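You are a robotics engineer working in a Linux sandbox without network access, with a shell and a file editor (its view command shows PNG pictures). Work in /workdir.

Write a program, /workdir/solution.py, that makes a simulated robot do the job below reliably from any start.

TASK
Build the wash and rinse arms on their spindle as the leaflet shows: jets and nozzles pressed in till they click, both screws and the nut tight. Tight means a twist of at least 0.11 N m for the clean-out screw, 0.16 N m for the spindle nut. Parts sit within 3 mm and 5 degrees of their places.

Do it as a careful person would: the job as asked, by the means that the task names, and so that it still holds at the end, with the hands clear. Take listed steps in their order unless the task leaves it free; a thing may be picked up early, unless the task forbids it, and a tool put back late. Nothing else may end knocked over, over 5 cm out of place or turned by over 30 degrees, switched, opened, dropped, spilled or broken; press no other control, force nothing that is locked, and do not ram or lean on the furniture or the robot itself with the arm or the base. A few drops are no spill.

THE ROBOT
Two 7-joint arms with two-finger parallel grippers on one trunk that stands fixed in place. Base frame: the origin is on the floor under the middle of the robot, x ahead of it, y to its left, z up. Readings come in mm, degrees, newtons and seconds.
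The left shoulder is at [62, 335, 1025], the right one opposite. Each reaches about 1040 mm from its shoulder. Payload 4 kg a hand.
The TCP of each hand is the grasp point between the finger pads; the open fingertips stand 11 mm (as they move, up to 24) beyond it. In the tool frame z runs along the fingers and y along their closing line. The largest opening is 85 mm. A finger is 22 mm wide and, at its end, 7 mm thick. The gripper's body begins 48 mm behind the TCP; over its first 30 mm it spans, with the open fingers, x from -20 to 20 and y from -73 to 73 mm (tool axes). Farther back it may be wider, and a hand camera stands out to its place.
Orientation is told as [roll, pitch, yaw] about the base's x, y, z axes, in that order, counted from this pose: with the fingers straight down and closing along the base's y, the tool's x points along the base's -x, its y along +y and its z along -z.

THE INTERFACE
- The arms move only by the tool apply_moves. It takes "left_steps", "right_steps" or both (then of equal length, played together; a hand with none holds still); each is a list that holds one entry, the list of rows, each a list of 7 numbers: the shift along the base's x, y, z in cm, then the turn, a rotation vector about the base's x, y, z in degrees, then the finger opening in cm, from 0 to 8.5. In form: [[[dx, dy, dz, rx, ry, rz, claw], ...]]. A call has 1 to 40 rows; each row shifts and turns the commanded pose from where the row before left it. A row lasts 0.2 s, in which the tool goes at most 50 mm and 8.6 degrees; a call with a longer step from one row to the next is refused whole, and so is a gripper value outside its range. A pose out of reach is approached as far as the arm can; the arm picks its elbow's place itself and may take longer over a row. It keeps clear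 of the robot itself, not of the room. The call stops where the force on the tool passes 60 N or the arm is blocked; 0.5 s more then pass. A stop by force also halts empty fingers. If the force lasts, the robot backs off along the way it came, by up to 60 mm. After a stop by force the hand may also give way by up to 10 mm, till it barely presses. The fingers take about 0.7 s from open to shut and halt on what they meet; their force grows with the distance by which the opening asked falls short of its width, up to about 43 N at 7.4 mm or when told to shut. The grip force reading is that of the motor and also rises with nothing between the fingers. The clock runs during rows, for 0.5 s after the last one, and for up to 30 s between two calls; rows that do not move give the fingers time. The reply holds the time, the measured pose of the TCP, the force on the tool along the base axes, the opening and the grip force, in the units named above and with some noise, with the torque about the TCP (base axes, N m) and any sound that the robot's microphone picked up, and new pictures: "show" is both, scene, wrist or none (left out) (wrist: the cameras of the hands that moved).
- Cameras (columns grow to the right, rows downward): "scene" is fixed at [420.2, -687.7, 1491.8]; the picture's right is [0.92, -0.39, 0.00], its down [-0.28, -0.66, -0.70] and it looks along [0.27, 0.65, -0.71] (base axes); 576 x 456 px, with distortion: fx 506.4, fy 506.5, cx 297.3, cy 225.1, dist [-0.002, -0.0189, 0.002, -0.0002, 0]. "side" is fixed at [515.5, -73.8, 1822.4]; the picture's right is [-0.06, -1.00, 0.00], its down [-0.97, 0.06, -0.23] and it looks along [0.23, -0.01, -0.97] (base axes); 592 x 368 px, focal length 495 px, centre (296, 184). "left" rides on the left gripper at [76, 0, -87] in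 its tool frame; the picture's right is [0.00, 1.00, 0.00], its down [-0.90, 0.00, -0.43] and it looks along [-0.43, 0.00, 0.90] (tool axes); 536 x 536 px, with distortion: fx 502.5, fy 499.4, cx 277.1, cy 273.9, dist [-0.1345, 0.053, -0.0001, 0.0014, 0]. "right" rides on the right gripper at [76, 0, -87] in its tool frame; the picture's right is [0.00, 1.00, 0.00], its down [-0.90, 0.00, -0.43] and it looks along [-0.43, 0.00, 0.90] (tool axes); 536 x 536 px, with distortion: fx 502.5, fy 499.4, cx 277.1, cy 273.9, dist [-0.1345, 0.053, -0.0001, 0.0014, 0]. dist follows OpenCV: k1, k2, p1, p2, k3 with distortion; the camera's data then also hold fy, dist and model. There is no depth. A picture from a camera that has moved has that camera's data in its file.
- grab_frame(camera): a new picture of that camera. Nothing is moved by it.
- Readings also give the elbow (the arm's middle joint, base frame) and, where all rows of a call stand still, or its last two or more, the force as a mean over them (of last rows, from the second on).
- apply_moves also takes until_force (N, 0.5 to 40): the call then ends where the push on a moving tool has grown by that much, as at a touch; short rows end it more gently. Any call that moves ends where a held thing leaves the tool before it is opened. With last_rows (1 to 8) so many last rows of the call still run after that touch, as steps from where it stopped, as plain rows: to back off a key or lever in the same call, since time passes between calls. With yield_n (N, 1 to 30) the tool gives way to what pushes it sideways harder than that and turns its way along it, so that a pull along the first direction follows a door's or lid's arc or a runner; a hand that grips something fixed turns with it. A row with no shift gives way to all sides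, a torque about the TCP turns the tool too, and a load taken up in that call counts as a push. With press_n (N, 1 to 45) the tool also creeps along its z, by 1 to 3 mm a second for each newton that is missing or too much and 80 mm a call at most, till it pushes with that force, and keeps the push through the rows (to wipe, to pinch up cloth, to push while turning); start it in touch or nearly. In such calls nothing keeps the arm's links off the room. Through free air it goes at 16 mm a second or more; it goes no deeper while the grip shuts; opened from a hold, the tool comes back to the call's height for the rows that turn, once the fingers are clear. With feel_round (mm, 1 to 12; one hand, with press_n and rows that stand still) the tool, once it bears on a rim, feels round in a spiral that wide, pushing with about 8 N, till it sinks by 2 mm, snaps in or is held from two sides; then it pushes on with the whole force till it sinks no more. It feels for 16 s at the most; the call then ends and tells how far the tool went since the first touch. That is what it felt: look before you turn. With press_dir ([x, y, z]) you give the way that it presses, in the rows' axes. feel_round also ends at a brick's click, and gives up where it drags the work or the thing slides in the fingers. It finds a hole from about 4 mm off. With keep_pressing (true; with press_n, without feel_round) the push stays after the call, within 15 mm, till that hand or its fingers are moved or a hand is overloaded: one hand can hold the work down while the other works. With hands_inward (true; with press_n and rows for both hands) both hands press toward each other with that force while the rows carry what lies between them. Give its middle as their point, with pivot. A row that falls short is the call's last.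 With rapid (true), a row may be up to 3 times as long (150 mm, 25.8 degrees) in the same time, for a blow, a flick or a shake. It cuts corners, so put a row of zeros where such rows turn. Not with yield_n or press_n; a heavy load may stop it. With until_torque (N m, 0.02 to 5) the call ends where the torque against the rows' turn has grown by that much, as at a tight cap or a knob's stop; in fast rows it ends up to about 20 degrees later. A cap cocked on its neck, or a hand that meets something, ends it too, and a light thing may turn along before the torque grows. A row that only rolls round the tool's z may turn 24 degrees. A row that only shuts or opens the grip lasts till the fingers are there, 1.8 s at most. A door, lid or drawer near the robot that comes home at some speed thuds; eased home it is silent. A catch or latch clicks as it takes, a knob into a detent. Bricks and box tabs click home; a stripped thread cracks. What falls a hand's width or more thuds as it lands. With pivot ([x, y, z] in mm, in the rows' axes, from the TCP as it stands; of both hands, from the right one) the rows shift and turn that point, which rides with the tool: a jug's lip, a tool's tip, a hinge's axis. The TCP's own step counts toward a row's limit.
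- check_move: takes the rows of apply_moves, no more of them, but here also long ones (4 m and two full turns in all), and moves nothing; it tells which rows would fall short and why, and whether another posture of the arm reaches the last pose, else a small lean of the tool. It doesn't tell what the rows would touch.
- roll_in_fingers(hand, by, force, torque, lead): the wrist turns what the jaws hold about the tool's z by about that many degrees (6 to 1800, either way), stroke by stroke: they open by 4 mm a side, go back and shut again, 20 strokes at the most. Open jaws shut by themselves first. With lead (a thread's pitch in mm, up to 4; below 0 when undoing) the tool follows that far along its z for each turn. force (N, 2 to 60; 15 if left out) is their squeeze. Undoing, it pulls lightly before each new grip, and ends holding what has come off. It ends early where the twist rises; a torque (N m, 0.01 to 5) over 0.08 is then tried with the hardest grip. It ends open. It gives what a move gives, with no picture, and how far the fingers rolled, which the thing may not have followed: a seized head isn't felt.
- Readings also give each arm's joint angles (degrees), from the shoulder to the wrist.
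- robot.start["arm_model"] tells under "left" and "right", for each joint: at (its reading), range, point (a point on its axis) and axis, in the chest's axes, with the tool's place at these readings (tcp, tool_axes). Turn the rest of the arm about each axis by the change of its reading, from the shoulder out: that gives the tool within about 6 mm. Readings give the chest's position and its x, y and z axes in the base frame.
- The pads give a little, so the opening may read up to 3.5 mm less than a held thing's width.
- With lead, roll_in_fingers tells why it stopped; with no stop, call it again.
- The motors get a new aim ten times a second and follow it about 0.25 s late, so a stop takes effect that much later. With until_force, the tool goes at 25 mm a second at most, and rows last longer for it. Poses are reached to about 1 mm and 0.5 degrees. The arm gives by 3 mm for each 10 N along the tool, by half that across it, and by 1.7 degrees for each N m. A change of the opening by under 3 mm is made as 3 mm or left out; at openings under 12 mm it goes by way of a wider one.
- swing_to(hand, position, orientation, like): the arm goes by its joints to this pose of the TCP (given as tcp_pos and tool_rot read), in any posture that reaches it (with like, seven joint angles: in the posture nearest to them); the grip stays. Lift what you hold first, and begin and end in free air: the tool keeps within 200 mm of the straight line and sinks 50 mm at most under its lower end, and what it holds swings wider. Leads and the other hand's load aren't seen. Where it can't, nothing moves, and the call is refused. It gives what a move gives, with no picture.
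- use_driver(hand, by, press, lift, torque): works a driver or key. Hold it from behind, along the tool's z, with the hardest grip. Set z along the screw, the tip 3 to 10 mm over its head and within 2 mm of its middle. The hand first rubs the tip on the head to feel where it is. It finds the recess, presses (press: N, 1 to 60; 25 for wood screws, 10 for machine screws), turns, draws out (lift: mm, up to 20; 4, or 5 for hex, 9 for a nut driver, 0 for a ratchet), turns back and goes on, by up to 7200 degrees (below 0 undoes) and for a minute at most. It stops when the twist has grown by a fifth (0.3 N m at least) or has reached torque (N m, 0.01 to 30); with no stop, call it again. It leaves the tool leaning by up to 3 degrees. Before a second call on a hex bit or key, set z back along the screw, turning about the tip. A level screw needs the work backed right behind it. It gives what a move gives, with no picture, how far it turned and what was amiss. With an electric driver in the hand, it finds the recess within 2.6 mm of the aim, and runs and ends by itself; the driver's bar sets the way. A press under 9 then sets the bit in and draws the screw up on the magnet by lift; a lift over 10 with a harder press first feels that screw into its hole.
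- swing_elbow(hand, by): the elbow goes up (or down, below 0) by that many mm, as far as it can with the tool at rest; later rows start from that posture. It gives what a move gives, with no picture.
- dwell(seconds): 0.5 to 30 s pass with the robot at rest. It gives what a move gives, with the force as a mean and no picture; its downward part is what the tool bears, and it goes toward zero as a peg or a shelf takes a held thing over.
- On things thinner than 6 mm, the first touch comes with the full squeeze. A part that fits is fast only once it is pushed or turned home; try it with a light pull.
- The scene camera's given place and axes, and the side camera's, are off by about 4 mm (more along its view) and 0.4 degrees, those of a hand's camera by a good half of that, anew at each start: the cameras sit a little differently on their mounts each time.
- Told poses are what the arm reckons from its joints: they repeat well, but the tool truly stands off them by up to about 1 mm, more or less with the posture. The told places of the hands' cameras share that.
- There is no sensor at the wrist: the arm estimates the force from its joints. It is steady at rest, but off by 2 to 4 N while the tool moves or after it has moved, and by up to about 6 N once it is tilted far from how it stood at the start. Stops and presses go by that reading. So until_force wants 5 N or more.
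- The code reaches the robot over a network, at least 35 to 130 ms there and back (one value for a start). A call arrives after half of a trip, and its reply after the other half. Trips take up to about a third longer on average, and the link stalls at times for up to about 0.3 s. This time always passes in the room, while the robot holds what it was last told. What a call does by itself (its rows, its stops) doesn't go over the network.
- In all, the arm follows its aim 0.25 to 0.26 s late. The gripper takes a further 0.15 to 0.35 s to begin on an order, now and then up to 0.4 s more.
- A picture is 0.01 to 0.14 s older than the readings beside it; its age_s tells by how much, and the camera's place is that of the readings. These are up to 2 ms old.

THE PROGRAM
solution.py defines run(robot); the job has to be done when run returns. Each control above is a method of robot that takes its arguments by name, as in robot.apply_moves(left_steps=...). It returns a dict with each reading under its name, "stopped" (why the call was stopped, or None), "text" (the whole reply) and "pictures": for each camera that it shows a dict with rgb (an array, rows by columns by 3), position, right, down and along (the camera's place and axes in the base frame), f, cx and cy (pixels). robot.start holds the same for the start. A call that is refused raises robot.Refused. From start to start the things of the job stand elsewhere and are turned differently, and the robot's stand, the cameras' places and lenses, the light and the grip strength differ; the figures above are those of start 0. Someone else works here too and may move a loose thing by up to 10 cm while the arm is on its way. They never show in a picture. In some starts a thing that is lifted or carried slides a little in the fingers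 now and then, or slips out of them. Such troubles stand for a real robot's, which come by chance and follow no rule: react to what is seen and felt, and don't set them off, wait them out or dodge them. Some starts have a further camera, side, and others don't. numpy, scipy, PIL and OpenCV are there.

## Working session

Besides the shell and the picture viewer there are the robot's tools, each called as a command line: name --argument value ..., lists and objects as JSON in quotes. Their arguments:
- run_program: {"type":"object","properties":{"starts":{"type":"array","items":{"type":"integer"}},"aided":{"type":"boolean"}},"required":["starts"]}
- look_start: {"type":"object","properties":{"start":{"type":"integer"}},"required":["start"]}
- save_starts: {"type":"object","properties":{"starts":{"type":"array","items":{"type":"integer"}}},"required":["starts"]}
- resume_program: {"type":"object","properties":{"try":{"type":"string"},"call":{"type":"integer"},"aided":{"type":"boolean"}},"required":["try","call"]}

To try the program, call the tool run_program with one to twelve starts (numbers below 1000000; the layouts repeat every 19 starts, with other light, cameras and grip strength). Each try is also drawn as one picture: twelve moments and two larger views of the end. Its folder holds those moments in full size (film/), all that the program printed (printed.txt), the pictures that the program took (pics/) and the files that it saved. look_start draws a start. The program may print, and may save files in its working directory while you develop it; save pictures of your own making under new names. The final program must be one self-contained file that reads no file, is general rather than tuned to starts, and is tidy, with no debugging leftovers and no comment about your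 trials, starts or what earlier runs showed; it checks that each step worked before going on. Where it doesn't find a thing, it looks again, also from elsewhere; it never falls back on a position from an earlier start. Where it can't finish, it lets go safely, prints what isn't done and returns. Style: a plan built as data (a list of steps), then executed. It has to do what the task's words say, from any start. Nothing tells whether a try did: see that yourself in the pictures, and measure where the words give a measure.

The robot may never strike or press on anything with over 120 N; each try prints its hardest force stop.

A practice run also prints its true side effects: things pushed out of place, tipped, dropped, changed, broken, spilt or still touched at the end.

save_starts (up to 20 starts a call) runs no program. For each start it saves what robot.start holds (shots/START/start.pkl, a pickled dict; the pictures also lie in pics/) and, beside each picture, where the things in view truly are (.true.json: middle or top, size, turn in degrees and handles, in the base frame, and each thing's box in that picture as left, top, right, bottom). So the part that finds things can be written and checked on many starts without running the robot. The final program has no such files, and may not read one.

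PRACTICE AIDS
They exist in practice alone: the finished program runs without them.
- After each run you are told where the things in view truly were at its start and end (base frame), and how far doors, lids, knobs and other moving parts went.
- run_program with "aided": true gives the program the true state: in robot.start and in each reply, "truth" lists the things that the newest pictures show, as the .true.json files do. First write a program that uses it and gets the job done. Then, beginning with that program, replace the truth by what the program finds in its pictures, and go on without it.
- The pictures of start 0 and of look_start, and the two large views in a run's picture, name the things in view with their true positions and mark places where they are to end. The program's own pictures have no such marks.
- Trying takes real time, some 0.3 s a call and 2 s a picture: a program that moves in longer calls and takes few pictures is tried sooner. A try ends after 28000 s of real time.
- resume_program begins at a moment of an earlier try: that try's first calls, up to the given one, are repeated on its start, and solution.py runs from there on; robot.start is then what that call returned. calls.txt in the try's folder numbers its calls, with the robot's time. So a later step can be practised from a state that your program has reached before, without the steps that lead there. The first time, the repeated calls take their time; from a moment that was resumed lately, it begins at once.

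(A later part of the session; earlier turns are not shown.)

```bash
cd /workdir && sed -n 1,330p src/job.py
```

```text
# ---------------------------------------------------------------- the job

class Job:
    """The steps of the work, and what is known of the things on the table."""

    def __init__(self, robot):
        self.robot = robot
        self.left, self.right = Hand(robot, 'left'), Hand(robot, 'right')
        self.rest = {self.left: np.array([590.0, 245, 1050]), self.right: np.array([600.0, -345, 1030])}
        self.spindle, self.plate = None, None
        self.angles = {}        # for each arm on the spindle, where its first half points
        self.steadied = False   # whether the left hand holds the rinse arm on the spindle
        self.tried = []         # the grips that have failed on a part that got away
        self.shortfall = 0.0    # how much farther to push an arm, after pushes that did not reach it
        self.spot = None        # once a screw, jet or nozzle stands in its hole, where its top belongs

    # ---- looking about

    def wake(self):
        """Bring both hands over their mats and find how each camera sits, from the fingers in its picture."""
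        for hand in (self.right, self.left):
            hand.swing(self.rest[hand], lean(0, 35))
            shifts = []
            for offset in ([25, 0, -20], [0, 0, 0]):
                hand.go((self.rest[hand] + offset, lean(0, 35), 40), opening=85)
                self.robot.tag = 'calib'  #D
                view = hand.look()
                place, _, score = view.fit(turned(pad_marks(85.2), view.rot), view.tcp, reach=8, rise=9, step=1.0, hide=False)
                if score < 0.4:
                    raise Trouble(f'the {hand.side} camera does not show its fingers')
                shifts.append((view.tcp - place) @ view.rot)
            hand.camera_shift = hand.camera_shift + np.mean(shifts, axis=0)
            log('calib', np.round(shifts, 2), score)  #D

    def park(self, hand):
        if hand is self.left and self.steadied:
            self.steadied = False
            self.let_go(hand, 60)
        if np.linalg.norm(hand.aim - self.rest[hand]) > 5:
            hand.travel(self.rest[hand], lean(0, 35), opening=None if hand.part else 85)

    def other(self, hand):
        return self.left if hand is self.right else self.right

    def overlook(self, hand, place, height, azimuth, tilt=35):
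        """Take a picture from this height with the place in its middle."""
        rot = lean(azimuth, tilt)
        along = rot @ [-0.43, 0, 0.9]
        pos = place + along * (height - place[2]) / along[2] - rot @ CAMERA
        hand.travel(hand.within_reach(pos, rot), rot, opening=None if hand.part else 85)
        return hand.look()

    def find_stand(self):
        hand = self.right
        self.park(self.other(hand))
        middle = np.array([735.0, -75, STAND.top]) if self.spindle is None else at_height(self.spindle, STAND.top)
        self.robot.tag = 'stand'  #D
        for offset in ([0, 0, 0], [-90, 0, 0], [80, 0, 0], [0, 90, 0], [0, -90, 0]):
            view = self.overlook(hand, middle + offset, 1130, bearing(middle - hand.shoulder))
            found = view.search(STAND, STAND.top, on_mat=False)
            if self.angles and not found:       # the arms may hide its boss
                found = [view.fit(STAND.outline, middle, self.plate, reach=6, swing=4, step=1.0)]
            log('stand', found[:2])  #D
            if found and found[0][2] >= STAND.clear:
                self.spindle, plate, _ = found[0]
                for arm in self.angles:
                    self.angles[arm] += wrap(plate - self.plate, 180)
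                self.plate = plate
                self.sight_arms(view)
                return
        raise Trouble('the stand is not to be seen')

    def sight_spindle(self, view):
        """Measure the spindle's place anew in a close picture."""
        place, angle, score = view.fit(STAND.marks, at_height(self.spindle, STAND.top), self.plate, reach=6, swing=3, step=1.0)
        tip, _, tip_score = view.fit(TIP_MARKS, at_height(self.spindle, SPINDLE_TIP), reach=4.5, step=0.4, hide=False)
        log('spindle', place.round(1), round(angle, 1), round(score, 2), tip.round(2), round(tip_score, 2))  #D
        if tip_score < 0.3 or score < 0.15:
            raise Moved('the stand is not where it was')
        self.spindle = tip

    def sight_plate(self, view):
        """See that the stand is still there."""
        place, angle, score = view.fit(STAND.outline, at_height(self.spindle, STAND.top), self.plate, reach=6, swing=4, step=1.0)
        log('plate', place.round(1), round(angle, 1), round(score, 2))  #D
        if score < STAND.clear:
            raise Moved('the stand is not where it was')
        self.plate = angle

    def sight_arm(self, view, arm):
        """Note where an arm on the spindle points."""
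        _, angle, score = view.fit(arm.outline, at_height(self.spindle, arm.seated), self.angles[arm], reach=3, swing=90, step=1.2)
        log('arm', arm.name, round(angle, 1), round(score, 2), 'expected', round(self.angles[arm], 1))  #D
        self.robot.show(arm.name, 'stand')  #D
        if score < 0.25:
            raise Moved(f'the {arm.name} is not to be seen on the spindle')
        self.angles[arm] += wrap(angle - self.angles[arm], 180)

    def sight_arms(self, view):
        """Note where the arms point. The wash arm cannot be measured while the rinse arm lies over it."""
        for arm in reversed(self.angles):
            if all(abs(wrap(self.angles[arm] - angle, 180)) > 15 for upper, angle in self.angles.items() if upper.bar > arm.bar):
                self.sight_arm(view, arm)

    def survey(self):
        """Look at the stand from above and note where its arms point."""
        self.park(self.left)
        self.robot.tag = 'arm'  #D
        view = self.overlook(self.right, at_height(self.spindle, 850), 1150, bearing(self.spindle - self.right.shoulder))
        self.sight_plate(view)
        self.sight_arms(view)

    def find(self, hand, part):
        """Look over the hand's mat for a part of this kind. Gives its top's place and its angle."""
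        self.robot.tag = 'survey'  #D
        if hand.ready is not None:
            place, hand.ready = hand.ready, None
            return place, 0.0
        for offset in ([0, 0, 0], [50, -45, -30], [-40, 45, 0]):
            hand.travel(self.rest[hand] + offset, lean(0, 35), opening=85)
            found = hand.look().search(part, part.top, on_mat=True)
            log('find', part.name, [(p[:2].round(1).tolist(), round(a), round(s, 2)) for p, a, s in found])  #D
            hand.others = [place for place, _, _ in found[1:]]
            if found:
                return found[0][:2]
        raise Lost(hand, part, 'is not on its mat')

    # ---- taking and holding

    def take(self, hand, part):
        """Pick a part off its mat, unless the hand has it already."""
        if hand.part is part:
            return
        place, angle = self.find(hand, part)
        azimuth = 0.0
        if part.outline is not None:
            azimuth = min((wrap(angle + turn) for turn in (part.skew, -part.skew, 180 + part.skew, 180 - part.skew)),
                          key=lambda turn: hand.span(place, lean(turn, part.tilt)))
        rot = lean(azimuth, part.tilt)
        hand.origin = place, rot
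        hand.travel(at_height(place, 797) - toe(rot, part.diameter), rot, opening=part.diameter + 10)
        self.robot.tag = 'near'  #D
        view = hand.look()
        place, angle, score = view.fit(part.marks, place, angle, reach=5, swing=0 if part.outline is None else 2, step=0.5)
        log('near', place.round(2), round(angle, 1), round(score, 2), view.tinted(part.tint, place + part.face).mean())  #D
        self.robot.show(part.name, near=place)  #D
        if score < part.clear * 0.8 or view.tinted(part.tint, place + part.face).mean() < part.share / 2:
            raise Lost(hand, part, 'is not where it was seen')
        if place[2] == part.top:
            hand.seats.append([*place[:2], MAT + 8, min(part.diameter / 2, 11)])
        self.grasp(hand, part, place, place - UP * part.grip - heading(azimuth) * 1.5 - toe(rot, part.diameter), rot, part.grip + 4)
        self.check_hold(hand)

    def grasp(self, hand, part, point, pos, rot, height):
        """Come down to this pose, gently from that height on, shut the fingers on the part at the point and lift it."""
        hand.go((pos + UP * height, rot, 15))
        if not hand.move((pos, rot, 4), until_force=9) and hand.pos[2] > pos[2] + 2:
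            hand.go((hand.pos + UP * 40, None, 20))
            raise Lost(hand, part, 'does not go between the fingers')
        hand.part, hand.hold, hand.origin = part, (point - hand.pos) @ hand.rot * [1, 0, 1], (point, rot)
        hand.go(opening=0)
        hand.go((pos + UP * 14, rot, 4), (pos + UP * 45, rot, 16))
        self.check_width(hand)

    def check_width(self, hand):
        if abs(hand.width + 0.6 - hand.part.diameter) > 2.5:
            part = hand.part
            self.put_back(hand)
            raise Lost(hand, part, 'does not sit in the fingers')

    def check_hold(self, hand, view=None):
        """See that the part is still in the fingers, and how it sits there."""
        part = hand.part
        self.check_width(hand)
        self.robot.tag = 'held'  #D
        view = view or hand.look()
        top, _, score = view.fit(part.rims, hand.held_top(), reach=3, step=0.4)
        slid, _, slid_score = view.fit(part.rims, hand.held_top(), reach=4.8, rise=6, step=0.6)
        log('slid', (slid - top).round(1), round(slid_score - score, 2))  #D
        if slid_score > score + 0.08:
            top, score = slid, slid_score
        log('held', part.name, 'shift', ((top - hand.held_top()) @ spin(bearing(hand.rot[:, 0]))).round(2), round(score, 2), top.round(1))  #D
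        self.robot.show(part.name, near=top)  #D
        if score >= part.clear * 0.7:
            hand.hold = (top - hand.pos) @ hand.rot

    def let_go(self, hand, rise, wider=10):
        hand.part = None
        hand.go(opening=hand.width + wider)
        hand.go((hand.aim + UP * 12, None, 6), (hand.aim + UP * rise, None, 25))

    def put_back(self, hand):
        """Set what the hand holds down where it was taken."""
        if hand.part and hand.width > 5:
            place, rot = hand.origin
            hand.travel(hand.carrying(place + UP * 40, rot), rot)
            self.lower(hand, place[2], 4)
        self.let_go(hand, 40)

    # ---- a part that got away

    def recover(self, hand, part):
        """Find a part that got away, and handle it till it stands upright to be taken as usual."""
        if hand.part:
            self.put_back(hand)
        for _ in range(4):
            hand.rise()
            hand.swing(self.rest[hand], lean(0, 35))
            self.park(self.other(hand))
            middle, axis, floor, posts = self.hunt(hand, part)
            if axis[2] < -0.988:
                hand.astray, hand.ready = None, middle - axis * part.middle
                return
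            if gap(middle, self.spindle) < 190:
                for arm in reversed(self.angles):
                    self.turn(arm, bearing(middle - self.spindle) + 90, 30, 180)
            self.regrip(hand, part, middle, axis, floor, posts)
        raise Trouble(f'the {part.name} does not stand up')

    def built(self):
        """The spindle and the arms on it, as posts."""
        return [[*self.spindle[:2], NUT.seated, 30]] + [[*(self.spindle + heading(angle) * radius)[:2], arm.seated + 15, 22]
                                                        for arm, angle in self.angles.items() for radius in range(-126, 127, 21)]

    def hunt(self, hand, part):
        """Look for a part, farther and farther from where it last was.

        Gives the middle of its head, its axis, the height of the floor under it and the low things round it as posts.
        """
        last, seen = at_height(hand.origin[0], MAT), []
        known = [(place - UP * part.height / 3, part.diameter / 2 + 5) for place in hand.others]
        known += [(np.array([x, y, top - 25]), radius + 15) for x, y, top, radius in self.built()] + [(at_height(self.spindle, 790), 45)]
        centres = sorted(grid([640, 800], self.rest[hand][1] + np.array([-230, 0, 230]), [MAT]), key=lambda centre: gap(centre, last))
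        for centre in [last, *centres]:
            self.robot.tag = 'hunt'  #D
            view = self.overlook(hand, centre, 1130, bearing(centre - hand.shoulder))
            for place in sorted(view.blobs(part, known), key=lambda place: gap(place, last)):
                if not 525 < place[0] < 940 or any(gap(place, other) < 12 for other in seen):
                    continue
                seen.append(place)
                azimuth = bearing(place - hand.shoulder)
                self.robot.tag = 'examine'  #D
                views = [self.overlook(hand, place + spin(azimuth) @ offset, 1060, azimuth) for offset in ([17, 105, 0], [-100, 0, 0], [17, -105, 0])]
                middle, axis, score = locate(views, part, place)
                log('locate', part.name, place.round(), middle.round(1), axis.round(2), round(score, 2))  #D
                self.robot.show(part.name, near=middle)  #D
                if score > 0.32:
                    around = at_height(middle, MAT) + grid(*[np.arange(-32, 33, 4)] * 2)
                    mat = around[views[1].tinted('purple', around)]
                    on_mat = np.linalg.norm(mat - middle, axis=1).min(initial=99) < 20 and gap(mat.mean(axis=0), middle) < 13
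                    floor = MAT if on_mat or middle[2] - part.depth(axis) > MAT - 2 else TABLE
                    hand.origin = middle, hand.rot
                    return *at_rest(part, middle, axis, floor), floor, [[*point, 3] for point in mat if floor == TABLE]
        raise Trouble(f'the {part.name} is not to be found')

    def surroundings(self, hand, stray):
        """Look over the hand's mat. Gives what stands there as posts, and a bare spot on the table."""
        self.park(hand)
        self.robot.tag = 'around'  #D
        view = hand.look()
        posts = hand.seats + self.built()
        for part in KITS[hand.side]:
            posts += [[*place, part.diameter / 2] for place, _, _ in view.search(part, part.top, on_mat=True) if gap(place, stray) > 14]
        places = grid(np.arange(570, 800, 10), self.rest[hand][1] + np.arange(-200, 201, 10), [TABLE])
        discs = places[:, None] + np.vstack([circle(size, count=16)[:, :3] for size in (20, 50, 80)])
        bare = (view.in_sight(discs) & view.tinted('pale', discs)).mean(axis=1)
        return posts, places[np.argmax(bare - np.linalg.norm(places - self.rest[hand], axis=1) / 2000)]

    def regrip(self, hand, part, middle, axis, floor, low):
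        """Take a part as it lies and set it down on the bare table, upright if one turn of the hand can do that."""
        posts, spot = self.surroundings(hand, middle)
        posts = np.array(posts + low)
        shapes = [(part, middle, axis, 0)]
        if abs(axis[2]) < 0.1:      # a lying part can be taken end to end as well, like a disc on its edge
            disc = Part(part.name, part.tint, part.height, 4, 0, 0, [(part.height, 0)], [0])
            shapes.append((disc, middle + axis * (part.height / 2 - part.middle), np.cross(UP, axis), 4))
        ways = sorted(((cost + extra, shape, point, *way) for shape, point, direction, extra in shapes
                       for cost, *way in regrips(hand, shape, point, direction, floor, posts)), key=lambda way: way[0])
        log('ways', len(ways), spot, [(round(w[0], 1), w[1].diameter, round(bearing(w[4][:, 2])), round(np.degrees(np.arccos(-w[4][2, 2])) * np.sign(w[4][2, 0])), round(w[5]), w[6]) for w in ways[:5]])  #D
        for _, part, middle, pos, rot, tilt, goal in ways[:60]:
            if not any(gap(pos - rot[:, 2] * 100, other) < 12 for other in self.tried) and hand.get_over(pos, rot):
                break
        else:
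            self.tried = []
            raise Trouble(f'the {part.name} lies where the fingers cannot take it')
        self.tried.append(pos - rot[:, 2] * 100)
        hand.go((pos + UP * 60, rot, 35), opening=part.diameter + 8)
        log('hold', ((middle - pos) @ rot).round(1))  #D
        self.grasp(hand, part, middle, pos, rot, 30)
        self.robot.tag = 'regrip'; self.robot.grab_frame(camera=hand.side); self.robot.show(part.name, near=middle)  #D
        hand.rise()
        rest = spot + UP * part.depth(lean(0, goal)[:, 2])
        for turn in (0, 30, -30, 60, -60, 90, -90) + (120, -120, 150, -150, 180) * (goal == 0):
            rot = lean(turn + 180 * (goal < 0), tilt)
            pos = hand.carrying(rest, rot)
            if clearance(pos + hand_points(part.diameter) @ rot.T, posts) > 8 and hand.get_over(pos, rot):
                hand.origin, self.tried = (rest, rot), []
                hand.go((pos + UP * 12, rot, 30))
                self.check_width(hand)
                log('set down', turn, tilt, goal, self.lower(hand, rest[2] - 4, 1.5, limit=5))  #D
                return self.let_go(hand, 30)
        raise Trouble(f'the hand finds no way to set the {part.name} down')

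    # ---- rings and arms

    def over_spindle(self, hand, aside=0.0):
        """Bring the held part right over the spindle's tip. A closed one is held aside for the look."""
        part = hand.part
        self.park(self.other(hand))
        azimuth = bearing(self.spindle - hand.shoulder)
        rot = lean(azimuth, part.tilt)
        for _ in range(4):
            expected = at_height(self.spindle, SPINDLE_TIP + 12 + part.height)
            hand.travel(hand.carrying(expected - heading(azimuth) * aside, rot), rot)
            self.robot.tag = 'tip'  #D
            view = hand.look()
            self.check_hold(hand, view)
            self.sight_spindle(view)
            if gap(self.spindle, hand.held_top() + heading(azimuth) * aside) < 2:
                hand.settle(hand.carrying(at_height(self.spindle, SPINDLE_TIP + 4 + part.height), rot), rot, 0.5)
                return
        raise Trouble(f'the {part.name} does not come over the spindle')

    def lower(self, hand, z, step, limit=8):
        """Lower the held part till its top is at height z or it bears on something. Gives how far it is short."""
        for _ in range(6):
            before = hand.held_top()[2]
            arrived = hand.move((hand.aim + UP * (z - before), None, step), until_force=limit)
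            if arrived or hand.held_top()[2] > before - 1 or hand.held_top()[2] < z + 2.5:
```

```bash
cd /workdir && sed -n 331,800p src/job.py
```

```text
                break
        return hand.held_top()[2] - z

    def feel_in(self, hand, radius, force=6):
        """Feel round with the held part till it drops into its place."""
        hand.play([np.zeros(6)] * 3, press_n=force, press_dir=[0, 0, -1], feel_round=radius)
        hand.aim, hand.aim_rot, hand.stopped = hand.pos, hand.rot, None

    def ease_over(self, hand, edge):
        """Lower the held part slowly past an edge at this height. Where it touches, lift it and try a little aside."""
        self.lower(hand, edge + hand.part.height + 7, 5)
        over, rot = hand.pos, hand.aim_rot
        for aside in [np.zeros(3), *(heading(angle) * radius for radius in (1.6, 3.0) for angle in range(0, 360, 60))]:
            hand.settle(over + aside, rot, 0.3)
            passed = hand.move((hand.aim - UP * 16, None, 1), until_force=5)
            log('ease', aside.round(1), passed, round(hand.held_top()[2] - hand.part.height - edge, 1), hand.force)  #D
            if passed or hand.pos[2] < over[2] - 13:
                return True
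            hand.move((at_height(hand.aim, over[2]), None, 4))
        return False

    def slide_down(self, hand):
        """Lower the held part along the spindle. True once it is on its seat."""
        part = hand.part
        if part is WASH_ARM and not self.ease_over(hand, BUSH.seated):
            return False
        for _ in range(3):
            short = self.lower(hand, part.seated - 1.5, 5) - 1.5
            log('lowered', round(short, 1))  #D
            if short < 4.5:
                return True
            self.feel_in(hand, 3)
        return False

    def stack(self, part):
        """Slide a ring or an arm down the spindle."""
        hand = self.left
        self.take(hand, part)
        self.over_spindle(hand)
        if not self.slide_down(hand):
            hand.go((at_height(hand.aim, CRUISE - 20), None, 15))
            raise Trouble(f'the {part.name} does not go down the spindle')
        self.let_go(hand, 955 - hand.aim[2])

    def see_stacked(self, part):
        """See that a ring or an arm lies on its seat."""
        self.robot.tag = 'placed'  #D
        seat = at_height(self.spindle, part.seated)
        view = self.overlook(self.left, seat, 1130, bearing(self.spindle - self.left.shoulder))
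        self.robot.show(part.name, 'stand')  #D
        self.sight_plate(view)
        if part.outline is not None:
            self.angles[part] = self.working_angle(part)
            self.sight_arm(view, part)
        elif view.fit(part.rims, seat, reach=2)[2] < 0.28:
            raise Trouble(f'the {part.name} is not to be seen on its seat')
        log('seen', part.name, view.fit(part.rims, seat, reach=2)[2])  #D

    # ---- turning the arms

    def working_angle(self, arm):
        """Where a half of this arm points while the right hand fills its holes."""
        return bearing(self.right.shoulder - self.spindle) if arm is WASH_ARM else -62.0

    def least_tilt(self, hand, places, azimuth):
        """The most upright pose in which the shut fingertips reach all these places."""
        for tilt in range(10, 50, 5):
            rot = lean(azimuth, tilt)
            if all(hand.span(place - toe(rot, 0), rot) < LONGEST_SPAN - 8 for place in places):
                break
        return rot

    def push_round(self, arm, by):
        """Push an arm round with the right hand's fingertips, by this angle or as far as one push takes it."""
        hand, way, radius, before = self.right, np.sign(by), 100.0, self.angles[arm]
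        toward = bearing(hand.shoulder - self.spindle)
        start = toward + way * ((way * (before - toward) + 85) % 180 - 85)
        by = way * min(abs(by) + self.shortfall, 115 - way * (start - toward))
        z = arm.bar - 13

        def lead(angle):
            across = np.radians(angle - toward)
            return np.degrees(np.arcsin((12 * abs(np.sin(across)) + 7.5 * abs(np.cos(across)) + arm.breadth / 2) / radius))

        first, last = start - way * (lead(start) + 7), start + by - way * lead(start + by)
        slow = way * max(way * last - 8, way * first)
        angles = [*np.arange(first, slow, way * 4), *np.arange(slow, last, way * 1.2), last]
        places = [at_height(self.spindle, z) + heading(angle) * radius + heading(toward) * 8 for angle in angles]
        rot = self.least_tilt(hand, places, toward + 180)
        path = [place - toe(rot, 0) for place in places]
        self.park(self.left)
        hand.travel(path[0] + UP * (NUT.seated + 5 - z), rot, opening=0)
        if hand.move((path[0], rot, 5), until_force=9):
            hand.move(*[(pos, rot, 45) for pos in path[1:]], until_force=14)
            self.angles[arm] += by
        back = -way * heading(bearing(hand.pos + toe(rot, 0) - self.spindle) + 90) * 5
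        hand.go((hand.aim + back, None, 5), (at_height(hand.aim + back, 945), None, 20))
        self.survey()
        self.shortfall = self.shortfall + 2 if abs(self.angles[arm] - before) < 1 else 0.0

    def turn(self, arm, angle, tolerance, period=360):
        """Turn an arm till its first half points that way (with a period of 180, either half)."""
        for _ in range(7):
            if abs(wrap(angle - self.angles[arm], period)) <= tolerance:
                return
            self.push_round(arm, wrap(angle - self.angles[arm], period))
        raise Trouble(f'the {arm.name} does not turn as it should')

    def present(self, arm, half):
        self.turn(arm, self.working_angle(arm) - 180 * half, 10)

    # ---- screws, jets and nozzles

    def over_hole(self, part, half, radius):
        """Bring the held part right over its hole. Gives the hole's place."""
        hand, arm = self.right, part.arm
        azimuth = bearing(self.spindle - hand.shoulder)
        if arm is RINSE_ARM:
            azimuth = bearing(self.spindle + heading(self.working_angle(arm)) * radius - hand.shoulder)
        rot = lean(azimuth, part.tilt)
        nadir = (rot @ (CAMERA - hand.hold)) * [1, 1, 0]
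        for _ in range(3):
            outward = heading(self.angles[arm] + 180 * half)
            hole = at_height(self.spindle, arm.bar) + outward * radius
            pos = hand.carrying(hole + UP * (30 + part.height) - nadir, rot)
            hand.travel(pos, rot, height=pos[2] if hand.aim[1] < self.spindle[1] - 130 else CRUISE)
            self.robot.tag = 'hole'  #D
            view = hand.look()
            self.check_hold(hand, view)
            hub, angle, score = view.fit(arm.marks, at_height(self.spindle, arm.seated), self.angles[arm], reach=2.5, swing=12, step=0.8)
            guess = at_height(hub, arm.bar) + heading(angle + 180 * half) * radius
            hole, _, hole_score = view.fit(part.hole, guess, reach=2, step=0.3)
            log('hole', hub.round(1), round(angle, 1), round(score, 2), hole.round(2), (hole - guess).round(1), round(hole_score, 2))  #D
            self.robot.show(arm.name)  #D
            if score < 0.2 or hole_score < 0.2:
                raise Moved(f'the hole for the {part.name} is not to be seen')
            self.angles[arm] = angle
            if gap(hole, view.eye) < 10:
                hand.go((hand.carrying(hole + UP * (22 + part.height), rot), rot, 20))
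                hand.settle(hand.carrying(hole + UP * (3 + part.height), rot), rot, 0.3)
                log('miss', (hand.held_top() - hole).round(2))  #D
                return hole
        raise Trouble(f'the {part.name} does not come over its hole')

    def enter(self, part, half, radius):
        """Set a part from the mat into its hole, as deep as it goes freely."""
        hand, arm = self.right, part.arm
        if not hand.part:
            self.present(arm, half)
        if arm is WASH_ARM:
            self.park(self.left)
        elif not self.steadied:
            self.steady(arm, 1 - half)
        self.take(hand, part)
        hole = self.over_hole(part, half, radius)
        hand.clicked = False
        expected = arm.bar + part.height - part.free - arm.dip * radius
        hand.move((hand.aim + UP * (expected - 3 - hand.held_top()[2]), None, 2))
        short = hand.held_top()[2] - expected
        log('entered', round(short, 1), (hand.held_top() - hole).round(1), hand.force)  #D
        self.robot.tag = 'entered'; self.robot.grab_frame(camera=hand.side); self.robot.show(part.name, arm.name, near=hole)  #D
        if short > 4 or part.free < 4:      # a short way in cannot be told from standing on the rim
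            self.feel_in(hand, 2, force=9)
            log('felt', round(hand.held_top()[2] - expected, 1), (hand.held_top() - hole).round(1), hand.force)  #D
        if hand.held_top()[2] - expected > max(part.free - 2.5, 3.5):
            self.reject(part, 'does not enter its hole')
        self.spot = at_height(hole, part.seated) + heading(self.angles[arm] + 180 * half)

    def reject(self, part, why):
        """Take a screw, jet or nozzle back to the mat, to be gripped anew."""
        self.spot = None
        self.right.go((self.right.aim + UP * 40, None, 8))
        self.put_back(self.right)
        raise Lost(self.right, part, why)

    def press(self, hand, most):
        """Press down in steps, keeping over the spot, till it clicks or the force is reached. Then ease off."""
        start, total, spot = hand.aim, np.zeros(3), self.spot
        down = -UP - hand.rot[:, 2] * [0.5, 0.5, 0]     # a leaning hand creeps forward under load
        while not (hand.clicked or hand.stopped) and hand.force[2] < min(most, 26) and total[2] > -40 and hand.held_top()[2] > spot[2] - 14:
            mend = np.clip(hand.force * 0.3 - (hand.held_top() - spot) * 1.5, -2, 2) * [1, 1, 0]
            hand.play([np.concatenate([down * 4 + mend, np.zeros(3)])])
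            total = total + down * 4 + mend
        hand.aim = hand.pos if hand.stopped else start + total
        if not hand.clicked and 22 < hand.force[2] < most - 8:
            hand.play([np.zeros(6)] * 25, press_n=most, press_dir=unit(total).tolist())
            hand.aim, hand.aim_rot = hand.pos, hand.rot
        log('pressed', hand.clicked, hand.force, (hand.held_top() - spot).round(1))  #D
        hand.move((at_height(start, hand.pos[2] + 1), None, 8))

    def push_home(self, part, radius, ahead):
        """See where a jet or nozzle stands in its hole, and press it with the shut fingertips, this far ahead of its middle."""
        hand = self.right
        azimuth = bearing(hand.rot[:, 0])
        rot = self.least_tilt(hand, [self.spot], azimuth)
        hand.go((at_height(self.spot - rot @ CAMERA, self.spot[2] + 52), rot, 25))
        self.robot.tag = 'stands'  #D
        top, _, score = hand.look().fit(part.rims, self.spot + UP * 2, reach=4, step=0.4)
        log('stands', (top - self.spot).round(1), round(score, 2), top.round(1)); self.robot.show(part.name, near=top)  #D
        if score >= part.clear:
            self.spot = at_height(top, part.seated)
        spot, dip = self.spot, part.arm.dip * radius
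        hand.hold = np.array([-8.5 - ahead, 0, finger_end(0)])
        hand.go((hand.carrying(spot + UP * 26, rot), rot, 20), (hand.carrying(spot + UP * 14, rot), rot, 6), opening=0)
        hand.move((hand.carrying(spot - UP * (1 + dip)), None, 2))
        self.press(hand, 45)
        gone = hand.held_top()[2] < spot[2] - 6 - dip and score < part.clear
        hand.go((hand.aim + UP * 30, None, 10))
        if gone and not hand.clicked:
            self.spot = None
            raise Lost(hand, part, 'has left its hole')

    def withdraw(self, part):
        """Draw a jet or a nozzle out of its hole again."""
        hand = self.right
        origin, azimuth, top = hand.origin, bearing(hand.rot[:, 0]), self.spot + UP * 3
        rot, self.spot = lean(azimuth, part.tilt), None
        hand.go(opening=part.diameter + 10)
        self.grasp(hand, part, top, top - UP * part.grip - heading(azimuth) * 1.5 - toe(rot, part.diameter), rot, part.grip + 12)
        hand.origin = origin
        self.check_hold(hand)

    def plug(self, part, half, radius):
        """Set a jet or a nozzle into its hole and press it till it clicks: in the grip, then with the shut fingertips."""
        hand = self.right
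        if self.spot is None:
            self.enter(part, half, radius)
        spot = self.spot  #D
        if hand.part:
            self.press(hand, 26)
            self.robot.tag = 'pressed'; self.robot.grab_frame(camera=hand.side); self.robot.show(part.name, part.arm.name, near=spot)  #D
            if not hand.clicked:
                self.check_hold(hand)
                if gap(hand.held_top(), self.spot) > 3.5:
                    self.reject(part, 'has tipped in the fingers')
            self.let_go(hand, 30, wider=16)
        for ahead in (0, -2.5, 2):
            if not hand.clicked:
                self.push_home(part, radius, ahead)
        self.robot.tag = 'done'; self.robot.grab_frame(camera=hand.side); self.robot.show(part.name, part.arm.name, near=spot)  #D
        log('CLICKED', hand.clicked)  #D
        if not hand.clicked:
            self.withdraw(part)
            self.reject(part, 'does not click')
        self.spot = None

    def steady(self, arm, half):
        """Hold a half of the arm with the left hand, so that it stays put."""
        hand = self.left
        self.park(self.right)
        for z in (arm.bar + 45, arm.bar + 20):
            angle = self.angles[arm] + 180 * half
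            rot = lean(angle + 180, 35)
            grasp = at_height(self.spindle, arm.bar - 12) + heading(angle) * 85 - toe(rot, arm.breadth)
            hand.travel(grasp + UP * (z - arm.bar + 12), rot, opening=arm.breadth + 24)
            self.robot.tag = 'bar'  #D
            hub, angle, score = hand.look().fit(arm.marks, at_height(self.spindle, arm.seated), self.angles[arm], reach=2.5, swing=8, step=0.8)
            log('bar', hub.round(1), round(angle, 1), round(score, 2))  #D
            if score < 0.25:
                raise Moved(f'the {arm.name} is not where it was')
            self.angles[arm] = angle
        rot = lean(angle + 180 * half + 180, 35)
        grasp = at_height(hub, arm.bar - 12) + heading(angle + 180 * half) * 85 - toe(rot, arm.breadth)
        hand.move((grasp, rot, 5), until_force=8)
        self.steadied = True
        hand.go(opening=0)
        if abs(hand.width - arm.breadth) > 3:
            self.park(hand)
            raise Trouble(f'the {arm.name} is not in the fingers')

    def stand_back(self):
        self.park(self.right)
        self.park(self.left)

    def screw_in(self, half):
        """Stand a screw in its hole, take it from straight above and turn it tight."""
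        hand = self.right
        if self.spot is None:
            self.enter(SCREW, half, 126)
        hand.part = None
        hand.go(opening=SCREW.diameter + 12)
        rot = lean(bearing(self.spindle - hand.shoulder), 0)
        hand.go((self.spot - UP * 10 - toe(rot, SCREW.diameter), rot, 5))
        self.robot.tag = 'stood'; self.robot.grab_frame(camera=hand.side); self.robot.show(SCREW.name, WASH_ARM.name, near=self.spot)  #D
        turned_by = 0
        for _ in range(3):
            hand.call('roll_in_fingers', by=1440, force=15, torque=0.25, lead=SCREW.pitch)
            turned_by += hand.reply['fingers rolled']
            if hand.stopped:
                break
        tight = 'twist' in (hand.stopped or '')
        log('SCREW', turned_by, hand.stopped)  #D
        hand.opening = hand.width
        hand.go((hand.aim + UP * 70, None, 20))
        self.unwind(hand)
        self.robot.show(SCREW.name, near=self.spot)  #D
        if not tight:
            raise Trouble('the clean-out screw does not get tight')
        self.spot = None

    def unwind(self, hand):
        """Roll the tool about its own axis till the last joint is near its middle."""
        by = hand.reply[hand.side + '_joint angles'][6] * (-1 if hand.side == 'left' else 1)
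        count = int(abs(by) // 22 + 1)
        hand.play([np.concatenate([np.zeros(3), hand.rot[:, 2] * by / count])] * count)
        hand.aim, hand.aim_rot = hand.pos, hand.rot

    # ---- the nut

    def set_nut(self):
        """Set the nut on the spindle's stud, down to where its thread begins."""
        hand = self.left
        self.take(hand, NUT)
        self.over_spindle(hand, aside=32)
        short = self.lower(hand, NUT.seated, 2, limit=6)
        log('nut entered', round(short, 1))  #D
        if short > NUT.thread + 3.5:
            self.feel_in(hand, 3)
            log('nut felt', hand.held_top().round(1))  #D
        if abs(hand.held_top()[2] - NUT.seated - NUT.thread) > 3.5:
            hand.go((hand.aim + UP * 40, None, 10))
            raise Trouble('the spindle nut does not go onto its stud')
        hand.part = None

    def tighten_nut(self):
        """Turn the nut down, stroke by stroke, till two strokes near its seat have ended on a rising twist."""
        hand = self.left
        top, middle = hand.held_top(), bearing(self.spindle - hand.shoulder)

        def pose(angle, sunk=0.0):
            rot = lean(angle, NUT.tilt)
            return hand.carrying(top - UP * sunk, rot), rot

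        def stroke(to, pitch):
            start = bearing(hand.aim_rot[:, 0])
            angles = np.linspace(start, to, int(abs(to - start) / 8) + 2)[1:]
            return [(*pose(angle, (start - angle) / 360 * pitch), 45) for angle in angles]

        half = max([10] + [a for a in range(15, 65, 5) if hand.span(*pose(middle + a)) < LONGEST_SPAN - 5])
        stops, home = 0, top[2] - NUT.thread
        while stops < 2 and top[2] > NUT.seated - 5:
            start = bearing(hand.rot[:, 0])
            hand.move(*stroke(middle - half, NUT.pitch), until_torque=0.6 if top[2] > home - 0.3 else 0.4)
            top = top - UP * max(start - bearing(hand.rot[:, 0]), 10) / 360 * NUT.pitch
            if hand.stopped and top[2] < NUT.seated + 4:
                stops += 1
            log('stroke', round(start - bearing(hand.rot[:, 0]), 1), top.round(1), stops)  #D
            if stops < 2:
                hand.go(opening=NUT.diameter + 8)
                hand.go(*stroke(middle + half, 0))
                hand.go(opening=0)
        self.let_go(hand, 50)
        self.park(hand)
        if stops < 2:
            raise Failure('the spindle nut does not get tight')

    def swing_clear(self):
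        self.turn(RINSE_ARM, self.working_angle(WASH_ARM), 25, 180)

    def line_up(self):
        """Turn both arms along the stand's plate, as the leaflet shows them: the lower one first, with the upper across it."""
        self.survey()
        for _ in range(7):
            by = wrap(self.plate - self.angles[WASH_ARM], 180)
            middle = self.angles[WASH_ARM] + by / 2 - np.sign(by) * 18
            self.turn(RINSE_ARM, middle + 90, max(8, 50 - abs(by) / 2), 180)
            by = wrap(self.plate - self.angles[WASH_ARM], 180)
            if abs(by) <= 2.5:
                return self.turn(RINSE_ARM, self.plate, 2.5, 180)
            self.push_round(WASH_ARM, by)
        raise Trouble('the arms do not line up')


def stacking(part):
    return [(f'slide the {part.name} down the spindle', Job.stack, part),
            (f'see the {part.name} on its seat', Job.see_stacked, part)]


def screwing(half):
    return [('turn a clean-out screw tight into the wash arm', Job.screw_in, half),
            ('see where the wash arm points', Job.survey)]


def plugging(part, half, radii):
    return [(f'press a {part.name} into the {part.arm.name} till it clicks', Job.plug, part, half, radius) for radius in radii]


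PLAN = [
    ('get ready', Job.wake),
    ('find the stand', Job.find_stand),
    *stacking(THRUST_WASHER), *stacking(BUSH), *stacking(WASH_ARM),
    *screwing(0), *screwing(1),
    *plugging(JET, 1, (72, 100)), *plugging(JET, 0, (44, 72, 100)),
    *plugging(JET, 1, (44,)),       # last, to rock the arm level again after the pushes on its other half
    *stacking(SPACER), *stacking(RINSE_ARM),
    *plugging(NOZZLE, 0, (58, 112)), ('let go of the rinse arm', Job.stand_back),
    *plugging(NOZZLE, 1, (58, 112)), ('let go of the rinse arm', Job.stand_back),
    ('swing the rinse arm clear of the mat', Job.swing_clear),
    *stacking(TOP_WASHER),
    ('set the spindle nut on', Job.set_nut),
    ('turn the spindle nut tight', Job.tighten_nut),
    ('line up the arms', Job.line_up),
    ('take the hands clear', Job.stand_back),
]


def carry_out(job, action, arguments):
    """Do one step; after a trouble, find again what has moved or got away, and try again."""
    moved = False
    for attempt in range(ATTEMPTS):
        try:
            if moved:
                job.find_stand()
                moved = False
            for hand in (job.right, job.left):
                if hand.astray:
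                    job.recover(hand, hand.astray)
            return action(job, *arguments)
        except Trouble as trouble:
            log('TROUBLE', trouble)  #D
            moved |= isinstance(trouble, Moved)
            if attempt == ATTEMPTS - 1:
                raise


def run(robot):
    robot = Spy(robot)  #D
    job = Job(robot)
    for number, (name, action, *arguments) in enumerate(PLAN):
        if robot.skip(job, number, name): continue  #D
        try:
            carry_out(job, action, arguments)
        except (Trouble, Failure, robot.Refused) as trouble:
            print(f'Stopped at {number}, because {trouble}.'); PLAN[number:] = []  #D
            print(f'Stopped, because {trouble}. Not done:', *(step[0] for step in PLAN[number:]), sep='\n- ')
            for hand in (job.right, job.left):
                with contextlib.suppress(Trouble, robot.Refused):
                    job.put_back(hand)
                    job.park(hand)
            return
    print('The arms are built.')
```

```bash
cd /workdir && cat src/dbg.py build.py ed.py vt.py fin.py mos.py src/e12.py; cat lg.py
```

```text
# ---- development only
import pickle, time, json
_log = open('log.txt', 'w', buffering=1)
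def log(*a): print(*a, file=_log)
class Spy:
    def __init__(s, robot):
        s._r = robot; s.start = robot.start; s.Refused = robot.Refused; s.n = 0; s.tag = ''; s.t0 = time.time(); s.truth = robot.start.get('truth'); s.last = robot.start; s.known = {}
        s.note(s.truth)
    def note(s, truth):
        for t in truth or []: s.known[t['name']] = t
    def __getattr__(s, name):
        def f(**kw):
            r = getattr(s._r, name)(**kw); s.n += 1
            if r.get('truth') is not None: s.truth = r['truth']; s.note(s.truth)
            if name != 'grab_frame' and name != 'check_move': s.last = r
            sides = [kw['hand']] if 'hand' in kw else [k[:-6] for k in kw if k.endswith('_steps')]
            opt = {k: (np.round(v, 1).tolist() if not isinstance(v, (str, float, int)) else v) for k, v in kw.items() if not k.endswith('_steps') and k not in ('hand', 'show', 'like')}
            rows = [len(kw[k][0]) for k in kw if k.endswith('_steps')]
            skip = ('joint angles', 'elbow', 'chest', 'tcp_pos', 'tool_rot', 'ft_force', 'torque:', 'grip_width', 'gripper_force', 'clock', 'joints allow', 'mean force', 'stopped', 'stops so far')
            if name not in ('grab_frame', 'check_move'):
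                for h in sides:
                    log(f" {s.n} {h[0]} {name[:4] if name != 'apply_moves' else rows[0]} {opt or ''} {r[h+'_tcp_pos']} {r[h+'_tool_rot']} F{r[h+'_ft_force']} Tz{r[h+'_torque'][2]} w{r[h+'_grip_width']} t{r['clock']}/{time.time()-s.t0:.0f}",
                          '|'.join(l[:120] for l in r['text'].split('\n') if not any(k in l[:32] for k in skip)), ('STOP ' + r['stopped'][-70:][:50] if 'as much as was asked' not in r['stopped'] else 'TOUCH') if r['stopped'] else '')
            for cam, p in (r.get('pictures') or {}).items():
                q = dict(p); q['png'] = cv2.imencode('.png', q.pop('rgb')[..., ::-1])[1].tobytes()
                q['state'] = {k: v for k, v in s.last.items() if k not in ('pictures', 'truth', 'arm_model')}; q['truth'] = r.get('truth'); q['cam'] = cam
                pickle.dump(q, open(f'p{s.n:03d}_{cam[0]}_{s.tag}.pkl', 'wb'))
            return r
        return f
    def show(s, *names, near=None):
        for n in names:
            ts = [t for t in s.truth or [] if n in t['name']]
            if near is not None and ts: ts = [min(ts, key=lambda t: gap(t['centre'], near))]
            for t in ts: log('    TRUE', t['name'], t['centre'], t['yaw'], t['tilt'], t['foot_top_z'])
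    def restore(s, job):
        job.spindle, job.plate = np.array(STATE['spindle']), STATE['plate']
        job.angles = {a: STATE['angles'][a.name] for a in (WASH_ARM, RINSE_ARM) if a.name in STATE['angles']}
        for h, d in zip((job.left, job.right), STATE['hands']):
            h.aim, h.aim_rot, h.camera_shift, h.hold = (np.array(d[k]) for k in ('aim', 'aim_rot', 'camera_shift', 'hold'))
            h.opening = d['opening']; h.part = next((p for p in globals().values() if isinstance(p, Part) and p.name == d['part']), None)
        s.n = STATE['n']
        job.steadied, job.spot = STATE.get('steadied', False), None if STATE.get('spot') is None else np.array(STATE['spot'])
        for h, d in zip((job.left, job.right), STATE['hands']):
            h.clicked = d.get('clicked', False); h.origin = tuple(np.array(o) for o in d['origin']) if d.get('origin') else h.origin; h.others = [np.array(o) for o in d.get('others', [])]; h.seats = [o for o in d.get('seats', []) if len(o) == 4]; h.astray = next((p for p in globals().values() if isinstance(p, Part) and p.name == d.get('astray')), None)
    def save(s, job, label, **extra):
        state = dict(n=s.n, steadied=job.steadied, spot=None if job.spot is None else job.spot.tolist(), spindle=None if job.spindle is None else job.spindle.tolist(), plate=job.plate, angles={a.name: float(v) for a, v in job.angles.items()},
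                     hands=[dict({k: getattr(h, k).tolist() for k in ('aim', 'aim_rot', 'camera_shift', 'hold')}, opening=float(h.opening), clicked=bool(h.clicked), origin=h.origin and [o.tolist() for o in h.origin], part=h.part and h.part.name, others=[o.tolist() for o in h.others], seats=np.array(h.seats).tolist(), astray=h.astray and h.astray.name) for h in (job.left, job.right)],
                     **{k: np.array(v).tolist() for k, v in extra.items()})
        json.dump(state, open(f'state{label}.json', 'w'))
    def skip(s, job, number, name):
        fresh = s.start['clock'] < 1
        if (number < FIRST and not fresh) or number > LAST + 1: return True
        if number == FIRST and STATE and not fresh: s.restore(job)
        s.save(job, f'{number:02d}')
        log(f'=== {number} {name} call {s.n} t={s.last["clock"]}')
        return number > LAST
"""python build.py dev [first last [run]] | final"""
import sys,json,re
src=lambda n: open(f'src/{n}.py').read()
body=src('motion')+src('vision')+src('parts')
if sys.argv[1]=='dev':
    first,last=(int(a) for a in sys.argv[2:4]) if len(sys.argv)>2 else (0,99)
    state=json.load(open(f'runs/{sys.argv[4]}/state{first:02d}.json')) if len(sys.argv)>4 else None
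    text=body+f'FIRST, LAST, STATE = {first}, {last}, {state!r}\n'+src('dbg')+src('job')
    if state: print('resume at call',state['n'])
elif sys.argv[1]=='exp':
    state=json.load(open(f'runs/{sys.argv[3]}/state{sys.argv[4]}.json')) if len(sys.argv)>3 else None
    text=body+f'FIRST, LAST, STATE = 0, 99, {state!r}\n'+src('dbg')+src('job')+'\n'+src(sys.argv[2])+'''

def run(robot):
    robot = Spy(robot); job = Job(robot); STATE and robot.restore(job); experiment(robot, job)
'''
    if state: print('resume at call',state['n'])
else:
    text=''.join(l for l in (body+src('job')).splitlines(True) if not l.rstrip().endswith('#D'))
compile(text,'solution.py','exec'); open('solution.py','w').write(text)
def sub(path, old, new):
    s=open(path).read(); assert s.count(old)==1, (path, old[:60], s.count(old)); open(path,'w').write(s.replace(old,new))
def between(path, a, b, new):
    s=open(path).read(); i=s.index(a); j=s.index(b,i) if b else len(s); open(path,'w').write(s[:i]+new+s[j:])
M,W,P,J,D=(f'src/{n}.py' for n in ('motion','vision','parts','job','dbg'))
from dev import *
import types
src=''.join(open(f'src/{n}.py').read() for n in ('motion','vision','parts'))
exec(src)
SH={}
def hand_of(q):
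    s=q['cam']; st=q['state']; h=types.SimpleNamespace()
    h.pos=np.array(st[s+'_tcp_pos'],float); h.rot=Rotation.from_euler('xyz',st[s+'_tool_rot'],degrees=True).as_matrix()@np.diag([-1.,1,-1]); h.width=st[s+'_grip_width']
    h.part=None; h.camera_shift=SH.get((os.path.dirname(q['file']),s),np.zeros(3)); return h
def V(q): return View(q,hand_of(q))
def draw(v,pts,c=None,half=None,zoom=6,col=(0,255,0)):
    u,r=v.project(pts)
    if c is None: cu,cr=(u.min()+u.max())/2,(r.min()+r.max())/2
    else: cu,cr=[float(a) for a in v.project(np.array(c,float))]
    if half is None: half=max(u.max()-u.min(),r.max()-r.min())/2+8
    z=400/(2*half); M=np.array([[z,0,200-z*cu],[0,z,200-z*cr]])
    im=cv2.warpAffine(v.rgb,M,(400,400),flags=cv2.INTER_CUBIC).clip(0,255).astype(np.uint8)
    for a,b in zip(u,r): cv2.circle(im,(int(round(200+z*(a-cu))),int(round(200+z*(b-cr)))),1,col,-1)
    return im
RUNS=sorted(glob.glob('runs/01[34]_start*'),key=lambda s:int(s.split('start')[1]))
def Q(run,tag): return G(f'{run}/p*_{tag}.pkl')[0]
def calib(q):
    v=View(q,types.SimpleNamespace(**{**hand_of(q).__dict__,'camera_shift':np.zeros(3)}))
    p,a,s=v.fit(turned(pad_marks(85.2),v.rot),v.tcp,reach=8,rise=9,step=1.0,hide=False); return (v.tcp-p)@v.rot
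if os.path.exists('v/sh.pkl'): SH.update(pickle.load(open('v/sh.pkl','rb')))
else:
    for run in RUNS:
        for s in ('left','right'): SH[run,s]=np.mean([calib(Q(run,s[0]+t)) for t in ('_survey','_survey2')],0)
    pickle.dump(SH,open('v/sh.pkl','wb'))
import json
def RUN(run):
    st=json.load(open(sorted(glob.glob(f'{run}/state*.json'))[-1]))
    for s,h in zip(('left','right'),st['hands']): SH[run,s]=np.array(h['camera_shift'])
    return run
from vt import *
CAX=np.array([[0,1,0],[-0.9,0,-0.43],[-0.43,0,0.9]]); 
def FV(run,n,width=85.2):
    f=sorted(glob.glob(f'runs/{run}/pics/{n:03d}_*.png'))[0]; side='left' if 'left' in f else 'right'
    q=json.load(open(f[:-4]+'.json')); q['rgb']=cv2.imread(f)[...,::-1]
    q0=json.load(open(f'runs/{run}/pics/000_{side}.json'))
    A=np.array([q['right'],q['down'],q['along']]); C=np.array([[0,1,0],[-np.cos(0.4443),0,-np.sin(0.4443)],[-np.sin(0.4443),0,np.cos(0.4443)]])
    rot=A.T@C
    h=types.SimpleNamespace(pos=np.array(q['position'])-rot@CAMERA,rot=rot,width=width,part=None,camera_shift=np.zeros(3))
    key=(run,side)
    if key not in SH:
        SH[key]=np.zeros(3); sh=[]
        for g in sorted(glob.glob(f'runs/{run}/pics/0[01]?_{side}.png'))[1:3]:
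            v=FV(run,int(os.path.basename(g)[:3])); p,a,s=v.fit(turned(pad_marks(85.2),v.rot),v.tcp,reach=8,rise=9,step=1.0,hide=False); sh.append((v.tcp-p)@v.rot)
        SH[key]=np.mean(sh,0)
    h.camera_shift=SH[key]
    return View(q,h)
import sys,cv2,numpy as np,glob
run=sys.argv[1]; ims=[]
for n in sys.argv[2:]:
    f=sorted(glob.glob(f'runs/{run}/pics/{int(n):03d}_*.png'))[0]; im=cv2.imread(f); cv2.putText(im,n,(5,20),0,0.7,(0,0,255),2); ims.append(im)
while len(ims)%3: ims.append(ims[0]*0)
cv2.imwrite('v/m.png',np.vstack([np.hstack(ims[i:i+3]) for i in range(0,len(ims),3)]))
def drop(robot, job, part, k):
    hand = job.left
    job.take(hand, part)
    azimuth = bearing(job.spindle - hand.shoulder); rot = lean(azimuth, part.tilt)
    real = hand.play
    def play(rows, **o):
        st = hand.steps(rows[:k + 3])
        for r in st['left_steps'][0][k:]: r[6] = part.diameter / 10 + 0.5
        hand.part = None; hand.opening = part.diameter + 5
        hand.read(robot.apply_moves(**st)); hand.aim, hand.aim_rot = hand.pos, hand.rot
        raise Trouble('dropped')
    hand.play = play
    try: hand.travel(hand.carrying(at_height(job.spindle, SPINDLE_TIP + 12 + part.height), rot), rot)
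    except Trouble: pass
    hand.play = real
    hand.rise(); hand.swing(job.rest[hand], lean(0, 35)); hand.go(opening=85)
    robot.tag = 'rest' + part.name[:2]; hand.look()
    log('DROPPED', part.name, k); robot.show(part.name)
    ts = [t for t in robot.truth if t['name'] == part.name]
    place = np.array(ts[0]['centre']) if ts else at_height(hand.origin[0], 760)
    robot.tag = 'hunt' + part.name[:2]
    job.overlook(hand, at_height(hand.origin[0], MAT), 1130, bearing(hand.origin[0] - hand.shoulder))
    robot.show(part.name)
    ts = [t for t in robot.truth if t['name'] == part.name]
    place = np.array(ts[0]['centre']) if ts else place
    if place[2] < 700: return
    azimuth = bearing(place - hand.shoulder)
    robot.tag = 'ex' + part.name[:2]
    for offset in ([17, 105, 0], [-100, 0, 0], [17, -105, 0]):
        job.overlook(hand, place + spin(azimuth) @ offset, 1060, azimuth)
    hand.rise(); hand.swing(job.rest[hand], lean(0, 35))

def experiment(robot, job):
    rng = np.random.default_rng(int(abs(robot.start['left_tcp_pos'][0] * 10 + robot.start['right_tcp_pos'][1] * 77)))
    job.wake(); job.find_stand(); job.park(job.right)
    robot.save(job, '00')
    for part in (NUT, WASH_ARM if rng.random() < 0.7 else RINSE_ARM):
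        try: drop(robot, job, part, int(rng.choice([1, 2, 3, 3, 4, 4, 5, 7])))
        except Trouble as t: log('TROUBLE', t)
    job.left.part = None
    robot.save(job, '01')
import sys,re
"""lg.py run [from step] [to step] [all]"""
run=sys.argv[1]; a=int(sys.argv[2]) if len(sys.argv)>2 else 0; b=int(sys.argv[3]) if len(sys.argv)>3 else 99; full=len(sys.argv)>4
step=0
for l in open(f'runs/{run}/log.txt'):
    if l.startswith('==='): step=int(l.split()[1])
    if not a<=step<=b: continue
    if re.match(r' \d+ [lr] ',l) and not full and not any(k in l for k in ('STOP','TOUCH','heard','roll','reach')): continue
    l=re.sub(r'np\.float64\(([^)]*)\)',r'\1',l); l=re.sub(r'array\(([^)]*)\)',r'\1',l); l=re.sub(r'(\.\d\d)\d+',r'\1',l); l=re.sub(r' +',' ',l).replace(', ',',').replace("'",'')
    print(l.rstrip()[:230])
```

```bash
cd /workdir && ls runs | tail -60 | tr '\n' ' '; echo; for r in runs/05[0-4]_start*; do [ -f $r/log.txt ] && awk '/^=== (8|10) /{f=1} /^=== (9|11) /{f=0} f && /^(entered|felt|miss|SCREW)/' $r/log.txt | tr '\n' '|' | sed 's/array//g' | cut -c1-330 | sed "s|^|$r |"; echo; done 2>/dev/null | grep -v '^$' | tail -30
```

```text
045_start319 046_start320 046_start321 046_start322 046_start323 046_start324 046_start325 046_start326 046_start327 046_start328 046_start329 046_start330 046_start331 047_start322 048_start332 048_start333 048_start334 048_start335 048_start336 048_start337 048_start338 048_start339 048_start340 048_start341 048_start342 048_start343 049_start1 049_start10 049_start3 050_start1 051_start333 052_start400 052_start401 052_start402 052_start403 052_start404 052_start405 052_start406 052_start407 052_start408 052_start409 052_start410 052_start411 053_start410 054_start410 055_start410 056_start410 057_start410 058_start220 058_start221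 058_start222 058_start223 058_start224 058_start225 058_start226 058_start227 058_start228 058_start229 058_start230 058_start231 
runs/054_start410 miss [-0.11 -0.82 35.77]|entered -0.4 [ 0.7 -0.2 17.4] [-1.2 -0.4  5.5]|SCREW 1054.0 the twist at the wrist rose to the torque asked for|
```

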